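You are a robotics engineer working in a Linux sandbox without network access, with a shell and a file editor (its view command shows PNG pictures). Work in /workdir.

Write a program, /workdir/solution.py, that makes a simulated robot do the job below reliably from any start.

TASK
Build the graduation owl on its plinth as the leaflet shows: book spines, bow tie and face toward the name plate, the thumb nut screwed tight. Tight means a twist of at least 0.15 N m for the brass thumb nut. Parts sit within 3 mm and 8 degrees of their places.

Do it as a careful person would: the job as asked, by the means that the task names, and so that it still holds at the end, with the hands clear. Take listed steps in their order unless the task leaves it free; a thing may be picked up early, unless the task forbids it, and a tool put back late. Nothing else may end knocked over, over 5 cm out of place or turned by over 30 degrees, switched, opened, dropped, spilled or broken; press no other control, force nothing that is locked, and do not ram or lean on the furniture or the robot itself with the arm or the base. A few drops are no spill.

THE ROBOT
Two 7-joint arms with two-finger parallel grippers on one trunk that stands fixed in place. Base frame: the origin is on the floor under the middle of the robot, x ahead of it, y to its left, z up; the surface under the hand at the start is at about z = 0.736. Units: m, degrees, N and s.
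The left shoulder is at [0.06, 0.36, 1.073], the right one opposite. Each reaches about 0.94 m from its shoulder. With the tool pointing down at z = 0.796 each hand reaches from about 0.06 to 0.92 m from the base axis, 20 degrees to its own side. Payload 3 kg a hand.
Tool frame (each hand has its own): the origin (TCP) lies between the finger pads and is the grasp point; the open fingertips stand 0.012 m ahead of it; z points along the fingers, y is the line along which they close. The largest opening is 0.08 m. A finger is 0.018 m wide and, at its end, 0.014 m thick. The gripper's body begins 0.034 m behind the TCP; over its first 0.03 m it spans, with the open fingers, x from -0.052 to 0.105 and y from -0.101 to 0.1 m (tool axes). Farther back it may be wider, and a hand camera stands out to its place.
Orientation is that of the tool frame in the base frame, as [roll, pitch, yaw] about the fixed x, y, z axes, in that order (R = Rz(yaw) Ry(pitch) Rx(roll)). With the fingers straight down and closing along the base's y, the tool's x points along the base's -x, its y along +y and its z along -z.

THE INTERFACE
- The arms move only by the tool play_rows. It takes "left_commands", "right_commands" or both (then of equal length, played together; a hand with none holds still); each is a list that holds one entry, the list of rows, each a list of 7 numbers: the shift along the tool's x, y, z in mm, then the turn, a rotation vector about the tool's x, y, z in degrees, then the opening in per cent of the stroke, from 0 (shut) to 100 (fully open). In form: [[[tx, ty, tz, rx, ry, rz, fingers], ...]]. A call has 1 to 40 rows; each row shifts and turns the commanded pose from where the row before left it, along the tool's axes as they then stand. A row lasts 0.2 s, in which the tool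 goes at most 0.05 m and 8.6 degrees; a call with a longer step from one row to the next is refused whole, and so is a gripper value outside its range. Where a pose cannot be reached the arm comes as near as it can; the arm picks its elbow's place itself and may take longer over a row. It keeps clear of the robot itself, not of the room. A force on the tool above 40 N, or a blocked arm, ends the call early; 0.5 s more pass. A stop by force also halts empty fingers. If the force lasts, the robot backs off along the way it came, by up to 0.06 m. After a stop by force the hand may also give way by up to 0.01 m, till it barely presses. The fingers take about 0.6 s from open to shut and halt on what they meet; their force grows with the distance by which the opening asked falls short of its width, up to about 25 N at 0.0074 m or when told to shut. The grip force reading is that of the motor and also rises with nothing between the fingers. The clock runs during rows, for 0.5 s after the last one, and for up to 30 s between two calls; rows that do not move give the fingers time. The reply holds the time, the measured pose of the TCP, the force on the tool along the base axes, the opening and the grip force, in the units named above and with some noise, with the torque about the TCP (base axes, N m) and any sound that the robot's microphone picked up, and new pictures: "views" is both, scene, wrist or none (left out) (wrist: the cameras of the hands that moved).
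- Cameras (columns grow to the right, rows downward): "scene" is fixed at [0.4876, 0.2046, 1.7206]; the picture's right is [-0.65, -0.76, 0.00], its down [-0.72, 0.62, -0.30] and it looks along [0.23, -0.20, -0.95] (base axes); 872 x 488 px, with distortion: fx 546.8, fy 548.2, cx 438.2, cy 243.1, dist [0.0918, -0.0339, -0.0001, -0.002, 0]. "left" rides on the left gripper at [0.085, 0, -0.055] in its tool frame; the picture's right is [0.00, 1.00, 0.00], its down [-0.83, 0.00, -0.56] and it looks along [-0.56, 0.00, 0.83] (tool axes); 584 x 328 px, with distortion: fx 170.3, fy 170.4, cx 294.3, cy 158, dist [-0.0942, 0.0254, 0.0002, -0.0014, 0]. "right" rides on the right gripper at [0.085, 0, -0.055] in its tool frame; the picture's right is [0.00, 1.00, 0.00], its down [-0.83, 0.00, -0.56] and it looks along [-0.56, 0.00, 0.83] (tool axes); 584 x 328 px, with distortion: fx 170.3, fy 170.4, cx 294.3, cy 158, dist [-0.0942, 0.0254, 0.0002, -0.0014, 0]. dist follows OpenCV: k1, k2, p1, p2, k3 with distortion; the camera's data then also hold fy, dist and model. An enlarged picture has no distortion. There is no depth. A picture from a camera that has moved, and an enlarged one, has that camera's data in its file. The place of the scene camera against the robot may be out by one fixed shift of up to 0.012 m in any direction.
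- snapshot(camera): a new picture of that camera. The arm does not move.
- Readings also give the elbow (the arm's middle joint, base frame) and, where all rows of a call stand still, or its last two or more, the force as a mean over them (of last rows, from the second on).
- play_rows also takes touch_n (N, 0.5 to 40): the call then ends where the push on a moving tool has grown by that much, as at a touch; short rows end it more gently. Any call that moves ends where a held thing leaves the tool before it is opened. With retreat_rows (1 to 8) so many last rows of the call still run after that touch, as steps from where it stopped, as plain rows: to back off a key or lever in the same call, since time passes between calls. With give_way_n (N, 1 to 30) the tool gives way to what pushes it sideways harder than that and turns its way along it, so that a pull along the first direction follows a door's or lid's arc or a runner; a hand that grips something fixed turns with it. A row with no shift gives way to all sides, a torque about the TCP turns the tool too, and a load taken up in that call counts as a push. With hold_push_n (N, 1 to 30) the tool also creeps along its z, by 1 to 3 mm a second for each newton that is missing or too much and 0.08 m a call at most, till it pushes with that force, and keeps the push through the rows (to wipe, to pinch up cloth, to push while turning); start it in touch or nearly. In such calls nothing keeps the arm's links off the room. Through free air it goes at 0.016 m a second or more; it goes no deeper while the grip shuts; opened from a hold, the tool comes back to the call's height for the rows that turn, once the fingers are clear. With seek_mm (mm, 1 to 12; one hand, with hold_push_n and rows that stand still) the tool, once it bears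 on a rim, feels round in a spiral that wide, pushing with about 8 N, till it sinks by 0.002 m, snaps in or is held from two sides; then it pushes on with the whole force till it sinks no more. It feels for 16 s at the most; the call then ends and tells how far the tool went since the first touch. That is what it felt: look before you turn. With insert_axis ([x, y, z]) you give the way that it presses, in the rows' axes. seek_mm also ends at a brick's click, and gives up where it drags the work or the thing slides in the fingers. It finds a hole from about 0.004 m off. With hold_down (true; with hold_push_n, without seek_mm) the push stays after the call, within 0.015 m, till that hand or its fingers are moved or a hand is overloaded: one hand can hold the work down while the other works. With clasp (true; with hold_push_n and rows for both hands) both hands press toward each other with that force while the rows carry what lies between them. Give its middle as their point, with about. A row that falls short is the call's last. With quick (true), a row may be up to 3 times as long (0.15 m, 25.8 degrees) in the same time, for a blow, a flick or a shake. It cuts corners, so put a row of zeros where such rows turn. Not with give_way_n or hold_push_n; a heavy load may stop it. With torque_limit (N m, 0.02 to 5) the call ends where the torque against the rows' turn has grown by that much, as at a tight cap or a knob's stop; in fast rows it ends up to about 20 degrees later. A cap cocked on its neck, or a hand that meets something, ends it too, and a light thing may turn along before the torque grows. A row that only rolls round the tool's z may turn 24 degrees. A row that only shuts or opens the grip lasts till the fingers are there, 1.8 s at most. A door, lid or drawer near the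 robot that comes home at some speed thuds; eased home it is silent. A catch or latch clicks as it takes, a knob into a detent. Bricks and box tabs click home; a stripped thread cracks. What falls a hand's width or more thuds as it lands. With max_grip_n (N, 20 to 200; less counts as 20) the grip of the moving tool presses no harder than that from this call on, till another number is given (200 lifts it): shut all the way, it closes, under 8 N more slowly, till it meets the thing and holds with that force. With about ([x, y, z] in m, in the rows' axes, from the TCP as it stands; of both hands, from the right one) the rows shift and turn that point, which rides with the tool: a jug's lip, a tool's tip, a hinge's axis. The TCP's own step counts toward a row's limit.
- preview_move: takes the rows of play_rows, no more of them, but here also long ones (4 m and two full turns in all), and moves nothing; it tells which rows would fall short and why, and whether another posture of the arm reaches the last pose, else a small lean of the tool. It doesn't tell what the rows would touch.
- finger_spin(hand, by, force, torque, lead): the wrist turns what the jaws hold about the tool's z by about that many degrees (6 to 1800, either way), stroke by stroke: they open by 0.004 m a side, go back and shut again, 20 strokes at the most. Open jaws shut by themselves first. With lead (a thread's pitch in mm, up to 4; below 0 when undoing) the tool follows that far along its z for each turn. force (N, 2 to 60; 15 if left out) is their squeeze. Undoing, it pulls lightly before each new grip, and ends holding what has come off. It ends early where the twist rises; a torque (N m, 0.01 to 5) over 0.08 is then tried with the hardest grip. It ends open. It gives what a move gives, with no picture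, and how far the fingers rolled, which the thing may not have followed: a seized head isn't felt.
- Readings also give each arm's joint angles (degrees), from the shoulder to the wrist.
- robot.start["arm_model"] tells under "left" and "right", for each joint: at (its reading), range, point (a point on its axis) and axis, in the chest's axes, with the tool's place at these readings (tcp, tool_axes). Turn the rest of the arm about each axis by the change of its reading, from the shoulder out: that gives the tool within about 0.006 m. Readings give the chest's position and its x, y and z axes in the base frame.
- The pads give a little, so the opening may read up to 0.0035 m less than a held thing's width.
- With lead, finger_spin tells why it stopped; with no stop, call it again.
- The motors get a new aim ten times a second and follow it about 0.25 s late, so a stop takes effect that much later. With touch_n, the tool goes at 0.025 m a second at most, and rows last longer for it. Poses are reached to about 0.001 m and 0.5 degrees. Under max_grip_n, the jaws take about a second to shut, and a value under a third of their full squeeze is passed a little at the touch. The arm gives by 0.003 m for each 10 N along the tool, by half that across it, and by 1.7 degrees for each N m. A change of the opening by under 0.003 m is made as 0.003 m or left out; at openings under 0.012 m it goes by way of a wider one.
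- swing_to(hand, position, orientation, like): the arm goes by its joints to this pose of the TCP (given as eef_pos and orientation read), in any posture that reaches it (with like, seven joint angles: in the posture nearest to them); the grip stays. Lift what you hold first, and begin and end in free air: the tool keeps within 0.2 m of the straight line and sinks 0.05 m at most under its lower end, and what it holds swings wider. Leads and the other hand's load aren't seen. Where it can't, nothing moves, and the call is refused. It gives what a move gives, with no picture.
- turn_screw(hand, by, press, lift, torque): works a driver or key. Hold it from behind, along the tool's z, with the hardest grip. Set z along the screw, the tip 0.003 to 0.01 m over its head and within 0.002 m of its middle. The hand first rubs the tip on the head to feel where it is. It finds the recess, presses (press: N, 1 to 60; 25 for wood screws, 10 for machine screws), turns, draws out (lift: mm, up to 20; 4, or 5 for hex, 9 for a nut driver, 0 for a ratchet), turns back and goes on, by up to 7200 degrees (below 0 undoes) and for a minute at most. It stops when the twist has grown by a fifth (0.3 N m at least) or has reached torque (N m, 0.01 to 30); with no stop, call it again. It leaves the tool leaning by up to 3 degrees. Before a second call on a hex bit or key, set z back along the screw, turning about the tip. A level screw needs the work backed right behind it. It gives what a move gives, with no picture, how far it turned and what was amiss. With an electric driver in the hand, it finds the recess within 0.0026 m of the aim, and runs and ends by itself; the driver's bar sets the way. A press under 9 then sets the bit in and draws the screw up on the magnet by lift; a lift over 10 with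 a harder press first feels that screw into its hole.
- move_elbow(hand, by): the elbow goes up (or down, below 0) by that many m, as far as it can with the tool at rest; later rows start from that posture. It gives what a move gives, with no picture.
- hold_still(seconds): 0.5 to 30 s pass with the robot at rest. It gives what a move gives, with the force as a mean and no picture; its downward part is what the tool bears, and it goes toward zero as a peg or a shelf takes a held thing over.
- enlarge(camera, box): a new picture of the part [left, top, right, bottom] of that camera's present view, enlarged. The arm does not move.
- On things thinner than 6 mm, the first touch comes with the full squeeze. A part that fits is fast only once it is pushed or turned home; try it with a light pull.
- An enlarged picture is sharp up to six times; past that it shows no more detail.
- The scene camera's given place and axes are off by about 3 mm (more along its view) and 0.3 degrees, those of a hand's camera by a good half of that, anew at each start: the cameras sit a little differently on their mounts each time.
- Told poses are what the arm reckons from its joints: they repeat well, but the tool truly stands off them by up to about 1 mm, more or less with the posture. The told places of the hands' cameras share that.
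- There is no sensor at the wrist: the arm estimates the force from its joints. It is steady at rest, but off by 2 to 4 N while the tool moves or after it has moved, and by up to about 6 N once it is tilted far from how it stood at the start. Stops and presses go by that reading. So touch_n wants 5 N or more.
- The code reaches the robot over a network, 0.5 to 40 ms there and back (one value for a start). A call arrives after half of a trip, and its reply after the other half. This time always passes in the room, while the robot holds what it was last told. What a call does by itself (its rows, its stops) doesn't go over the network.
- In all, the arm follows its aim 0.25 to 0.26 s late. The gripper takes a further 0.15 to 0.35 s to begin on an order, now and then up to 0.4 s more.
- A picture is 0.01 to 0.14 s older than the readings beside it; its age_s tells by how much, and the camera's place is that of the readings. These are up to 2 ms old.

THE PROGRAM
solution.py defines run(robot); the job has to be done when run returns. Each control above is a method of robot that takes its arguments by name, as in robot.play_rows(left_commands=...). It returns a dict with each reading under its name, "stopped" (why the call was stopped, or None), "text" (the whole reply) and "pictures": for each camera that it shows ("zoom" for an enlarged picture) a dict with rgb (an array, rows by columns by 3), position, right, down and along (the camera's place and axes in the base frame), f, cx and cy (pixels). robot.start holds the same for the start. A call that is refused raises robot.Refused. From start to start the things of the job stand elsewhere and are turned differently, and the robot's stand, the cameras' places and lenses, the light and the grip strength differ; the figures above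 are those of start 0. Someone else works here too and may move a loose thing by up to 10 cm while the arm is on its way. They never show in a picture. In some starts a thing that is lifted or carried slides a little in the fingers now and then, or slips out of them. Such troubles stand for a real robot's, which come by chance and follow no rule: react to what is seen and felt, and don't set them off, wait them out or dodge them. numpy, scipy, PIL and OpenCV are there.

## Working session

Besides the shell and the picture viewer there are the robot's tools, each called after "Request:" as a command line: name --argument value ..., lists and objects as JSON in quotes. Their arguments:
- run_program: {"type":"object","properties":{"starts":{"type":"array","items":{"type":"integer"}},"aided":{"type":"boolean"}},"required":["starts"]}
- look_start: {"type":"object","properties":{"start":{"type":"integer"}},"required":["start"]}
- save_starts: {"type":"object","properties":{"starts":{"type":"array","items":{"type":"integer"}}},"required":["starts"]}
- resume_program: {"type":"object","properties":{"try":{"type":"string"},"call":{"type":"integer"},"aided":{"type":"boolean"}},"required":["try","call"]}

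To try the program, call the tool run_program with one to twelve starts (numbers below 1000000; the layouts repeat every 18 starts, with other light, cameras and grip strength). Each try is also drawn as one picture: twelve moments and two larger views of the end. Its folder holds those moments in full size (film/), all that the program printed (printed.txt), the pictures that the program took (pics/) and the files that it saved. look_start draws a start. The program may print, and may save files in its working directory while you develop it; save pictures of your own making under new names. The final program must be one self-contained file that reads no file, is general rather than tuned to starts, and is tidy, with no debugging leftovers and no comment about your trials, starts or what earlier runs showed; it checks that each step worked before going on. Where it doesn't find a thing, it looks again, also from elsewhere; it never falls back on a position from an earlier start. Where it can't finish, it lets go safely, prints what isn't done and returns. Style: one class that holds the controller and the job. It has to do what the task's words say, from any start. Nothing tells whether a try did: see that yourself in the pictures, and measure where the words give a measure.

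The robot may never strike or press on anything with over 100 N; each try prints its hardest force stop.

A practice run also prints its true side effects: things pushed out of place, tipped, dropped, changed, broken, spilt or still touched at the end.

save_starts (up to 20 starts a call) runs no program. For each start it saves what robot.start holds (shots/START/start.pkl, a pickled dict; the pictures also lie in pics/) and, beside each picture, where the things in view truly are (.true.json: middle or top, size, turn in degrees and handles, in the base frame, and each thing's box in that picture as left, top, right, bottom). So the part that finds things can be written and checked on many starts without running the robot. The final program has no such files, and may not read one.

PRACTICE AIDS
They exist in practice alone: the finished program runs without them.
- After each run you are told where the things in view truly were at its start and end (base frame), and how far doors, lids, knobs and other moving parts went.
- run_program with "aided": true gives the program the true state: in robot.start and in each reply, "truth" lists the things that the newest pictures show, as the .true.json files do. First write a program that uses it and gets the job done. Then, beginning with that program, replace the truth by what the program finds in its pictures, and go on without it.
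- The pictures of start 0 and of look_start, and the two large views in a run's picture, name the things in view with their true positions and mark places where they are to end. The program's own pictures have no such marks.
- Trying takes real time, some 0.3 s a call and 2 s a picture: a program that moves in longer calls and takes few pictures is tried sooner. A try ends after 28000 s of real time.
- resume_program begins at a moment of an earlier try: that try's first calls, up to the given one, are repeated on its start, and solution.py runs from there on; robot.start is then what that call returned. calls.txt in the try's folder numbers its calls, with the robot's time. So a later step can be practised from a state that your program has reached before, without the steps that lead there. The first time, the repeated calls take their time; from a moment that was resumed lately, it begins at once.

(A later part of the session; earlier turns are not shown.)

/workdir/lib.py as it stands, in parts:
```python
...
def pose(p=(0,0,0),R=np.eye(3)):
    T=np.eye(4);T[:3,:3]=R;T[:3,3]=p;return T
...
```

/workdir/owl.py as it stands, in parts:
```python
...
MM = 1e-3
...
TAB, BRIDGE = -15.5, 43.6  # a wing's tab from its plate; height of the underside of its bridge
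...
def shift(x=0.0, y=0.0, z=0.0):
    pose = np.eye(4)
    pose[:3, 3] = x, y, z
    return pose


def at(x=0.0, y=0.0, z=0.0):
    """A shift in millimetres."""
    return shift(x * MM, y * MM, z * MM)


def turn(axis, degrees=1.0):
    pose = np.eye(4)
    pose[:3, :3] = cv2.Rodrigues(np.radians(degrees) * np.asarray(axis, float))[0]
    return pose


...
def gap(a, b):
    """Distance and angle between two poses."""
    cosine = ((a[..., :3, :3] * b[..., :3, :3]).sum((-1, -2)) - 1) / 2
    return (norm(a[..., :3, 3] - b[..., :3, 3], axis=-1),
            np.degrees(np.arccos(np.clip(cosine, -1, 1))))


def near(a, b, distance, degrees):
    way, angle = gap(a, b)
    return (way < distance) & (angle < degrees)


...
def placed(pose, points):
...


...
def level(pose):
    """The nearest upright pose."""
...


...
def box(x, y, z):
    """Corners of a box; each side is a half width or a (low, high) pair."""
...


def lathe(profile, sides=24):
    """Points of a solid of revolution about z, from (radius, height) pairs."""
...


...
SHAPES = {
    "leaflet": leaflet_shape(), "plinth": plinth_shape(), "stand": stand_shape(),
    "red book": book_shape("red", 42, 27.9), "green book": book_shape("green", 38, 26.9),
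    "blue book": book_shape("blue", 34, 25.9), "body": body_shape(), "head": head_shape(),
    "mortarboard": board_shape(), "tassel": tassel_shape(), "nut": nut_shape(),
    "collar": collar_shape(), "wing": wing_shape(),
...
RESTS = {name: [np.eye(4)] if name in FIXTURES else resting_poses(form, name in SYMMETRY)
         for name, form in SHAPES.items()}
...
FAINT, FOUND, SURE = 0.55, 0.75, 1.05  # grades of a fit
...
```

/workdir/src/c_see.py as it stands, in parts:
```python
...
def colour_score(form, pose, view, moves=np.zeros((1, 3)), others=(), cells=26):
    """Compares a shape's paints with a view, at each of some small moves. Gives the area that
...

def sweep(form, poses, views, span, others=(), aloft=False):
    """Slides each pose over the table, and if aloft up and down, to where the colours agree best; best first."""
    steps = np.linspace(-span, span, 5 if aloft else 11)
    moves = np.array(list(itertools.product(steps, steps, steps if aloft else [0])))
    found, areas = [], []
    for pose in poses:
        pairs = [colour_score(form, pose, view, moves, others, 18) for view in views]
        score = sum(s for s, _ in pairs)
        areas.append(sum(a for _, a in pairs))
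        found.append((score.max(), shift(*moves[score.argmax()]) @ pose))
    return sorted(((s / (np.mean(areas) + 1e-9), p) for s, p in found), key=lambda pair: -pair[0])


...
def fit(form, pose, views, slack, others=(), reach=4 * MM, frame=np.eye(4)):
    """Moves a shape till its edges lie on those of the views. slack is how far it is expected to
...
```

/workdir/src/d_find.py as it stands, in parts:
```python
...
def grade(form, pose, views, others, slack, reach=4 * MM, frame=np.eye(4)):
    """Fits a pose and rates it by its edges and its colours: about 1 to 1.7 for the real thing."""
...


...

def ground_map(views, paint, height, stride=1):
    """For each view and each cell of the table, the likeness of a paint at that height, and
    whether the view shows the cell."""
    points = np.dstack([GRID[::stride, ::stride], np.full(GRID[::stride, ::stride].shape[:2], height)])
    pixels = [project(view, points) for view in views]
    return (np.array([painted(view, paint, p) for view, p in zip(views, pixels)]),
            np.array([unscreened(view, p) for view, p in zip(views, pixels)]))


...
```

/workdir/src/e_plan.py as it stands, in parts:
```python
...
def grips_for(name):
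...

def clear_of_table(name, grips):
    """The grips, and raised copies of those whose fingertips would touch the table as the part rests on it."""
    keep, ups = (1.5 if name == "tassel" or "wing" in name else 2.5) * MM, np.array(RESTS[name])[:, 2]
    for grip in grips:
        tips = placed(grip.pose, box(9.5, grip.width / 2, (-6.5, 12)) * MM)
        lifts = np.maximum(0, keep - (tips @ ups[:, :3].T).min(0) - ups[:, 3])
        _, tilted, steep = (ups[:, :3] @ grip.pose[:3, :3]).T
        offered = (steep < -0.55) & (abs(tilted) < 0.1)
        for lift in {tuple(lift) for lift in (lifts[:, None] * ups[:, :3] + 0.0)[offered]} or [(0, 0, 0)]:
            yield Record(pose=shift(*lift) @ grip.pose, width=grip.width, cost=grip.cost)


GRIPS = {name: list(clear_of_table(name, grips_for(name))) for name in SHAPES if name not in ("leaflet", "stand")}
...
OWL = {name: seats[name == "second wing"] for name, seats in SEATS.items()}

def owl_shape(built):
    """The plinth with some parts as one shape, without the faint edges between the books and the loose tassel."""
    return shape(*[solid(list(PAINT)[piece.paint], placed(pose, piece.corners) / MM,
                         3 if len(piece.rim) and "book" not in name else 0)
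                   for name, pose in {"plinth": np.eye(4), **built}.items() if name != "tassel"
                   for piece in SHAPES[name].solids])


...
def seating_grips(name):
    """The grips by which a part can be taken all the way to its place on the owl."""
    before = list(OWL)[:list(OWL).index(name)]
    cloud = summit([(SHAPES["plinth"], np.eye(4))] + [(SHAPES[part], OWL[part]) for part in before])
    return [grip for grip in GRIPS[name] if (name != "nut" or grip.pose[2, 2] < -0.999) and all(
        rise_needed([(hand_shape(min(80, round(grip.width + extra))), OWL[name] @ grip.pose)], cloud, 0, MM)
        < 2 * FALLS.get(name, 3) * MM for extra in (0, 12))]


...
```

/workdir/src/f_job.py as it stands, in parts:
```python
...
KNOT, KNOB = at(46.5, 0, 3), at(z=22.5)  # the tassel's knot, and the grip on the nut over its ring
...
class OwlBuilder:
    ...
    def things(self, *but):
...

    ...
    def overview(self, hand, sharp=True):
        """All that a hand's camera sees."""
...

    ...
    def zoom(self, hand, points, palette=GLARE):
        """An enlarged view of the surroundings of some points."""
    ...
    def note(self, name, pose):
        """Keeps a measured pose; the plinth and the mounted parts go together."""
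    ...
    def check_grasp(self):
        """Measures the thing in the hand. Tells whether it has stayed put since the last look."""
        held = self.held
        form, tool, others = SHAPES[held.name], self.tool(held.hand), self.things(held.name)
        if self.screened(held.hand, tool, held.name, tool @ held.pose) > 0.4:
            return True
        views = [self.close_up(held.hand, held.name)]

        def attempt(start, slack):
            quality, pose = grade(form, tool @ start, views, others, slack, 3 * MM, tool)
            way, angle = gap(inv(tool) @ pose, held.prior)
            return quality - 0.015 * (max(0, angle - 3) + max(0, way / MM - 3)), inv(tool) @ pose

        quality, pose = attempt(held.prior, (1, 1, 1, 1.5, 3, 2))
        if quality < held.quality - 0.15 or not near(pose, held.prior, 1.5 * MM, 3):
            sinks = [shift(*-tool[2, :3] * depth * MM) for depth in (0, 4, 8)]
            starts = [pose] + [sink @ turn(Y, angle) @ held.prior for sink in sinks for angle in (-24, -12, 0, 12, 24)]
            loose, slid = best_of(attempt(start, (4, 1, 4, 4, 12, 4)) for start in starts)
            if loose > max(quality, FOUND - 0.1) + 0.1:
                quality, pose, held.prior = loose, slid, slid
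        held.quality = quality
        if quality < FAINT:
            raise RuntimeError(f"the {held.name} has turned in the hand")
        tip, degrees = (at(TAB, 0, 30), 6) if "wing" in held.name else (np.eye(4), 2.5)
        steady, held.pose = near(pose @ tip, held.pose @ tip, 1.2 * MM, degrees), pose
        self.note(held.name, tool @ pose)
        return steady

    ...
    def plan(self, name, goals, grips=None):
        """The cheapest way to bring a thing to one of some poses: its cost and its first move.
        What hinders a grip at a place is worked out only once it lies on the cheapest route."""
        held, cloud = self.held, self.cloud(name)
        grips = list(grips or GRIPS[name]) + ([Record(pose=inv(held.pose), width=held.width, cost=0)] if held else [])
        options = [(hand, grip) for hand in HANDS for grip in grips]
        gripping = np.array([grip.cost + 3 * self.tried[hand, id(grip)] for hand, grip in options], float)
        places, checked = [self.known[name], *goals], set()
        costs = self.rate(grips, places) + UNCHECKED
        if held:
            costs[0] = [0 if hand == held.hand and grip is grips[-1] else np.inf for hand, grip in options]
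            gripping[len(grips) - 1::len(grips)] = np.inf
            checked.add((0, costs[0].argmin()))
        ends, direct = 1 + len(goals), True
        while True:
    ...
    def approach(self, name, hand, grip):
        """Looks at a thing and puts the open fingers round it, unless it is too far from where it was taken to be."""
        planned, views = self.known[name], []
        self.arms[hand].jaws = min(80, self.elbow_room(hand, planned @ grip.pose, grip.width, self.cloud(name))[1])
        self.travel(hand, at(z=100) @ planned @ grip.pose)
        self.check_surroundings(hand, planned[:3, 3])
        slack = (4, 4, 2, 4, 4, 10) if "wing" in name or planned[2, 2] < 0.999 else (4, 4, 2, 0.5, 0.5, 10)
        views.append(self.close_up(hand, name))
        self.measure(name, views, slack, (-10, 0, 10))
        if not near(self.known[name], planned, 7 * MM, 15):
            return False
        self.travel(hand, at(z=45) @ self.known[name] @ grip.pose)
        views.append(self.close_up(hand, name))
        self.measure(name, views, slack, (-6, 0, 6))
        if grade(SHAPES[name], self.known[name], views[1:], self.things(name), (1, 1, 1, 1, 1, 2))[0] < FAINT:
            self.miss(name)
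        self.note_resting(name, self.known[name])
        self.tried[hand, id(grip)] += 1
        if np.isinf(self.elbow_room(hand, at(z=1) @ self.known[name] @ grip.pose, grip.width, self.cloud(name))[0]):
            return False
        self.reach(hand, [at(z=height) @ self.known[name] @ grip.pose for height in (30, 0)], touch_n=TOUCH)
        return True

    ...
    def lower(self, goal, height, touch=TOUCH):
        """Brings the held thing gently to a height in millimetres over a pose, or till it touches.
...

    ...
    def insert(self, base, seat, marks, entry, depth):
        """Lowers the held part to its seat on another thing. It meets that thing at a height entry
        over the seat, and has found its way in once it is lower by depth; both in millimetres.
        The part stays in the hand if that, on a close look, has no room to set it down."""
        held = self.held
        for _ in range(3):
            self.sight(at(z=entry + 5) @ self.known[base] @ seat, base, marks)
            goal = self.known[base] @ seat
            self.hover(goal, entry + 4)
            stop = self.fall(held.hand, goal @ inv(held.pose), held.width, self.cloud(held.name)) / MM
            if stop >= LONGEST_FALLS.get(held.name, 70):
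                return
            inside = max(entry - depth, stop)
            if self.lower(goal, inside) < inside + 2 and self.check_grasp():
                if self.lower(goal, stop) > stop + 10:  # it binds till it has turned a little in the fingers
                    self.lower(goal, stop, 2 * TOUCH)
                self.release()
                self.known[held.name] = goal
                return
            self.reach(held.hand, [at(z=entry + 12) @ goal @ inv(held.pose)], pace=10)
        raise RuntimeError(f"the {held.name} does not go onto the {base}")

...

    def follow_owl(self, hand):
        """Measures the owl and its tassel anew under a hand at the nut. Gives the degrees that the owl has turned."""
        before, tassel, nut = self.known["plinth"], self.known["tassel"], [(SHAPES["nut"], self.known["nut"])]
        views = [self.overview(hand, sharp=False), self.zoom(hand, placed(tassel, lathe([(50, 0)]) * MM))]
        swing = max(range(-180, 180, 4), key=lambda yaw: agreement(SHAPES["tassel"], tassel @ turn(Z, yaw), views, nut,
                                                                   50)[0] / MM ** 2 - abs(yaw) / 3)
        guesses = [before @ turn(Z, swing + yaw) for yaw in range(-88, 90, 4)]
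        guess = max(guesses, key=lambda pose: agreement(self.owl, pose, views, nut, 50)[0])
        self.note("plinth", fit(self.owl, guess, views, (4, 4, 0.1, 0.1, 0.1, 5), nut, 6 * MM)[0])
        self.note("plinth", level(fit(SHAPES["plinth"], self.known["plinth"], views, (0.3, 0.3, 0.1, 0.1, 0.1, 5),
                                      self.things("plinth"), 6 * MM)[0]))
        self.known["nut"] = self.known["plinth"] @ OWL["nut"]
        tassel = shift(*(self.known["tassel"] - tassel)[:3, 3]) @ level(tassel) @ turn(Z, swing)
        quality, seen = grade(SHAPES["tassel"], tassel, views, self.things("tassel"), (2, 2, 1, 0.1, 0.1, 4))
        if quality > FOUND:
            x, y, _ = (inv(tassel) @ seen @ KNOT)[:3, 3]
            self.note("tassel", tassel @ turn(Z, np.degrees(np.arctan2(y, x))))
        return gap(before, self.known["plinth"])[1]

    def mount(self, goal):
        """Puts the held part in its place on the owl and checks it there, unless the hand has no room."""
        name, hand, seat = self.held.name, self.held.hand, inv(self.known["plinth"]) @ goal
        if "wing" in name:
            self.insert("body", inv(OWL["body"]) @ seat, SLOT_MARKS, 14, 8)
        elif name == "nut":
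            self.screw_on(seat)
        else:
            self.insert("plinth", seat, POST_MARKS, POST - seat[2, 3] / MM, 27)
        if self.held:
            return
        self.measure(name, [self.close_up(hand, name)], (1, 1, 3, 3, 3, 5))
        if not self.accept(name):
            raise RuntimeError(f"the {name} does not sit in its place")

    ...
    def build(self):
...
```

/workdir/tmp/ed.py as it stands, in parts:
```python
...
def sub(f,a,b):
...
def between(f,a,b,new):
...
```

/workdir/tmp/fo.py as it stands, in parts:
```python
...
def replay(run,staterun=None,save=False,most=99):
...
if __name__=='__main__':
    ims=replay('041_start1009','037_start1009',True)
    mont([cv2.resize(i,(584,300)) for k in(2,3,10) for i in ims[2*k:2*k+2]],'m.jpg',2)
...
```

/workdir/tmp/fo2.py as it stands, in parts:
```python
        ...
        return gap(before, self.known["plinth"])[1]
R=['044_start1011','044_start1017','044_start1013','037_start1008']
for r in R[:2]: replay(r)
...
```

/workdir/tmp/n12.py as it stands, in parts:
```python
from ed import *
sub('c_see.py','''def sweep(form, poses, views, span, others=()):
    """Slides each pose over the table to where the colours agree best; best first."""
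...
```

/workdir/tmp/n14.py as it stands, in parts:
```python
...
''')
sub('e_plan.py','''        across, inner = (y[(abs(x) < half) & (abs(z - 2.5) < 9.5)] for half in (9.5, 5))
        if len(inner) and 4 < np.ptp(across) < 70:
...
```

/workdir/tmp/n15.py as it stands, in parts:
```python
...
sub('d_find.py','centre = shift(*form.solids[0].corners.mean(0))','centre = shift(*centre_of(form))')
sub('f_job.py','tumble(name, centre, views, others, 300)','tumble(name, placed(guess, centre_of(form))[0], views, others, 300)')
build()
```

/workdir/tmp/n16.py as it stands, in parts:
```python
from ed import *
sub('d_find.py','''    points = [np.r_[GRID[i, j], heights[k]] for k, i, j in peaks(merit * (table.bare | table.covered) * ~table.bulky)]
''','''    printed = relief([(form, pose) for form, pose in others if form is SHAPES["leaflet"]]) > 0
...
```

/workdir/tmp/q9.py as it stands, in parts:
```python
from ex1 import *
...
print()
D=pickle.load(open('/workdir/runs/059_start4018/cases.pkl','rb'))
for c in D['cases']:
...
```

View /workdir/tmp/m.jpg

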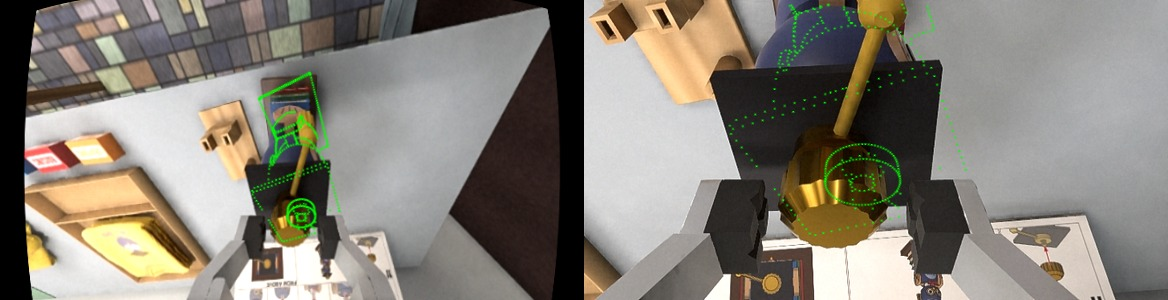

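```bash
cd /workdir/tmp && export OMP_NUM_THREADS=1; cat > n17.py <<'E'
from ed import *
between('f_job.py','    def follow_owl(','    def mount(','''    def follow_owl(self, hand):
        """Measures the owl and its tassel anew under a hand at the nut. Gives the degrees that the owl has turned."""
        before, tassel, nut = self.known["plinth"], level(self.known["tassel"]), [(SHAPES["nut"], self.known["nut"])]
        views = [self.overview(hand, sharp=False), self.zoom(hand, placed(tassel, lathe([(50, 0)]) * MM))]
        swing = tassel_swing(tassel, views, nut, 8)
        guess = sweep(self.owl, [before @ turn(Z, swing + yaw) for yaw in range(-88, 90, 4)], views, 8 * MM, nut, cells=50)[0][1]
        self.note("plinth", fit(self.owl, guess, views, (4, 4, 0.1, 0.1, 0.1, 5), nut, 6 * MM)[0])
        self.note("plinth", level(fit(SHAPES["plinth"], self.known["plinth"], views, (0.3, 0.3, 0.1, 0.1, 0.1, 5),
                                      self.things("plinth"), 6 * MM)[0]))
        self.known["nut"] = self.known["plinth"] @ OWL["nut"]
        tassel = shift(*(self.known["tassel"] - tassel)[:3, 3]) @ tassel
        tassel = tassel @ turn(Z, tassel_swing(tassel, views, self.things("tassel"), 0))
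        quality, seen = grade(SHAPES["tassel"], tassel, views, self.things("tassel"), (2, 2, 1, 0.1, 0.1, 4))
        if quality > FOUND:
            x, y, _ = (inv(tassel) @ seen @ KNOT)[:3, 3]
            self.note("tassel", tassel @ turn(Z, np.degrees(np.arctan2(y, x))))
        return gap(before, self.known["plinth"])[1]

''')
sub('c_see.py','others=(), aloft=False):','others=(), aloft=False, cells=18):')
sub('c_see.py','moves, others, 18)','moves, others, cells)')
sub('d_find.py','''def ground_map(''','''def tassel_swing(pose, views, others, span):
    """By how many degrees the tassel has turned from a pose, if it may have shifted by span millimetres too."""
    moves = lathe([(0, 0), (span / 2, 0), (span, 0)], 12) * MM
    return max(range(-180, 180, 4), key=lambda yaw: -abs(yaw) / 3 + sum(
        colour_score(SHAPES["tassel"], pose @ turn(Z, yaw), view, moves, others, 50)[0] for view in views).max() / MM ** 2)


def ground_map(''')
# grips raised for the actual pose
between('e_plan.py','def clear_of_table(','HOOKS =','''def clear_of_table(name, *poses):
    """The grips on a thing, raised where the fingertips would touch a table at height zero
    as the thing rests on it or lies in some further poses."""
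    keep, ups = (1.5 if name == "tassel" or "wing" in name else 2.5) * MM, np.array([*RESTS[name], *poses])[:, 2]
    for grip in grips_for(name):
        tips = placed(grip.pose, box(9.5, grip.width / 2 + 12, (-6.5, 12)) * MM)
        lifts = np.maximum(0, keep - (tips @ ups[:, :3].T).min(0) - ups[:, 3])[:, None] * ups[:, :3]
        _, tilted, steep = (ups[:, :3] @ grip.pose[:3, :3]).T
        offered = (steep < -0.55) & (abs(tilted) < 0.1)
        for lift in {tuple(lift) for lift in lifts[offered].round(4) + 0.0} or [(0, 0, 0)]:
            yield Record(pose=shift(*lift) @ grip.pose, width=grip.width, cost=grip.cost)


''')
sub('e_plan.py','for grip in GRIPS[name] if','for grip in clear_of_table(name) if')
sub('f_job.py','''        grips = list(grips or GRIPS[name]) + ([Record(pose=inv(held.pose), width=held.width, cost=0)] if held else [])
''','''        grips = list(grips or clear_of_table(name, shift(z=-self.table.z) @ self.known[name]))
        grips += [Record(pose=inv(held.pose), width=held.width, cost=0)] if held else []
''')
sub('f_job.py','3 * self.tried[hand, id(grip)]','3 * self.tried[hand, grip.pose.tobytes()]')
sub('f_job.py','self.tried[hand, id(grip)] += 1','self.tried[hand, grip.pose.tobytes()] += 1')
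# the part is in once its tip is
sub('f_job.py','''        tip, degrees = (at(TAB, 0, 30), 6) if "wing" in held.name else (np.eye(4), 2.5)
        steady, held.pose = near(pose @ tip, held.pose @ tip, 1.2 * MM, degrees), pose
''','''        steady, held.pose = matches(held.name, pose, held.pose, 1.2 * MM, 6 if "wing" in held.name else 2.5), pose
''')
sub('f_job.py','''            if self.lower(goal, inside) < inside + 2 and self.check_grasp():
''','''            if self.lower(goal, inside) < inside + 2 and (
                    self.check_grasp() or matches(held.name, self.known[held.name], at(z=inside) @ goal, 2.5 * MM, 10)):
''')
sub('e_plan.py','''def owl_shape(''','''def matches(name, a, b, distance, degrees):
    """Whether two poses of a part are near each other, at its hole or at a wing's tab."""
    tip = at(TAB, 0, 30) if "wing" in name else np.eye(4)
    return near(a @ tip, b @ tip, distance, degrees)


def owl_shape(''')
build()
E
python3 n17.py; cd ../tmp; echo 'GRIPS={n:list(clear_of_table(n)) for n in SHAPES if n not in ("leaflet","stand")}' >> data.py; cat > q10.py <<'E'
from fo import *
replay('059_start4016',most=1)
for r in ('059_start3040','059_start4015','059_start4017','059_start4018','044_start1011','044_start1017','037_start1008','037_start1009','037_start1010','037_start1014','037_start1015'): replay(r)
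E
python3 q10.py; python3 q9.py | tail -9 | cut -c1-20,45-
```

```text
059_start4016 o165:180.0 3.9s
059_start3040 o16:-1.2 o1:-1.5 o5:-0.5 o0:-1.5 o1:1.5 o0:0.5 o0:0.0 o0:-0.5 o1:-1.4 o0:-1.8 o0:-2.1 o0:-1.1 o0:-1.1 o0:-1.1 o0:-0.1 o0:-1.1 o43:-1.1 o8:-0.1 3.9s
059_start4015 o16:-6.0 o0:-2.6 o0:-1.9 o1:-1.9 o0:-1.5 o1:-1.2 o0:-1.3 o0:-0.9 o0:-0.9 o0:4.1 o1:3.1 o0:-0.3 o1:-0.1 o0:0.4 o0:0.1 o2:-0.2 o9:-0.4 o17:-0.6 4.2s
059_start4017 o6:-2.1 o8:-2.1 o14:-1.1 o3:-0.1 o15:1.6 o0:1.6 o0:2.6 o0:2.6 o0:-0.1 o0:-1.1 o0:-1.4 o0:-0.1 o1:-0.9 o2:2.2 o1:-1.4 o0:-1.3 o24:0.7 o22:0.7 4.3s
059_start4018 o0:-1.0 o2:0.0 o1:2.0 o3:-0.5 o8:-0.5 o1:0.8 o0:0.6 o0:-0.4 o0:2.6 o0:2.6 o0:2.6 o0:2.6 o0:3.6 o1:2.6 o1:3.6 o0:3.6 4.0s
044_start1011 o0:-0.5 o1:0.5 o0:0.3 o7:-0.7 o1:-0.7 o1:0.5 o3:0.5 o2:0.5 o0:0.4 o3:0.1 o0:0.4 o0:0.4 o0:-0.1 o2:0.9 o0:0.5 o0:0.3 o0:-0.2 o0:0.5 o0:0.6 o0:-0.7 o0:0.3 o0:0.0 o4:-0.4 5.1s
044_start1017 o3:0.7 o2:1.1 o0:1.6 o0:-0.5 o1:0.8 o7:1.5 o1:0.6 o5:1.0 o0:-0.0 o3:1.2 o0:1.3 o0:0.4 o0:-0.0 o1:-0.5 o0:-0.6 o0:-0.8 o1:-0.1 o0:-0.3 o0:-0.3 o0:0.5 o0:-0.2 o1:-0.4 o0:0.4 o0:-0.3 4.7s
037_start1008 o3:-0.8 o7:-1.2 o0:4.8 o5:-1.7 o12:-1.2 o176:-0.2 o0:-0.2 o180:1.3 o0:-4.6 o0:0.4 o0:1.4 o0:1.4 o1:1.4 o1:1.4 o0:0.4 o0:0.4 4.2s
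Still running in the background as job /tmp/bash_jobs.1000/ef9a1a29b251 (pid 23495).
```

```bash
cd /workdir; cat /tmp/bash_jobs.1000/ef9a1a29b251/stdout | tail -40; cat /tmp/bash_jobs.1000/ef9a1a29b251/rc; wc -l src/*.py
```

```text
059_start4016 o165:180.0 3.9s
059_start3040 o16:-1.2 o1:-1.5 o5:-0.5 o0:-1.5 o1:1.5 o0:0.5 o0:0.0 o0:-0.5 o1:-1.4 o0:-1.8 o0:-2.1 o0:-1.1 o0:-1.1 o0:-1.1 o0:-0.1 o0:-1.1 o43:-1.1 o8:-0.1 3.9s
059_start4015 o16:-6.0 o0:-2.6 o0:-1.9 o1:-1.9 o0:-1.5 o1:-1.2 o0:-1.3 o0:-0.9 o0:-0.9 o0:4.1 o1:3.1 o0:-0.3 o1:-0.1 o0:0.4 o0:0.1 o2:-0.2 o9:-0.4 o17:-0.6 4.2s
059_start4017 o6:-2.1 o8:-2.1 o14:-1.1 o3:-0.1 o15:1.6 o0:1.6 o0:2.6 o0:2.6 o0:-0.1 o0:-1.1 o0:-1.4 o0:-0.1 o1:-0.9 o2:2.2 o1:-1.4 o0:-1.3 o24:0.7 o22:0.7 4.3s
059_start4018 o0:-1.0 o2:0.0 o1:2.0 o3:-0.5 o8:-0.5 o1:0.8 o0:0.6 o0:-0.4 o0:2.6 o0:2.6 o0:2.6 o0:2.6 o0:3.6 o1:2.6 o1:3.6 o0:3.6 4.0s
044_start1011 o0:-0.5 o1:0.5 o0:0.3 o7:-0.7 o1:-0.7 o1:0.5 o3:0.5 o2:0.5 o0:0.4 o3:0.1 o0:0.4 o0:0.4 o0:-0.1 o2:0.9 o0:0.5 o0:0.3 o0:-0.2 o0:0.5 o0:0.6 o0:-0.7 o0:0.3 o0:0.0 o4:-0.4 5.1s
044_start1017 o3:0.7 o2:1.1 o0:1.6 o0:-0.5 o1:0.8 o7:1.5 o1:0.6 o5:1.0 o0:-0.0 o3:1.2 o0:1.3 o0:0.4 o0:-0.0 o1:-0.5 o0:-0.6 o0:-0.8 o1:-0.1 o0:-0.3 o0:-0.3 o0:0.5 o0:-0.2 o1:-0.4 o0:0.4 o0:-0.3 4.7s
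037_start1008 o3:-0.8 o7:-1.2 o0:4.8 o5:-1.7 o12:-1.2 o176:-0.2 o0:-0.2 o180:1.3 o0:-4.6 o0:0.4 o0:1.4 o0:1.4 o1:1.4 o1:1.4 o0:0.4 o0:0.4 4.2s
   340 src/a_geom.py
    80 src/b_view.py
   180 src/c_see.py
   217 src/d_find.py
   291 src/e_plan.py
  1113 src/f_job.py
  2221 totalcat: /tmp/bash_jobs.1000/ef9a1a29b251/rc: No such file or directory
```

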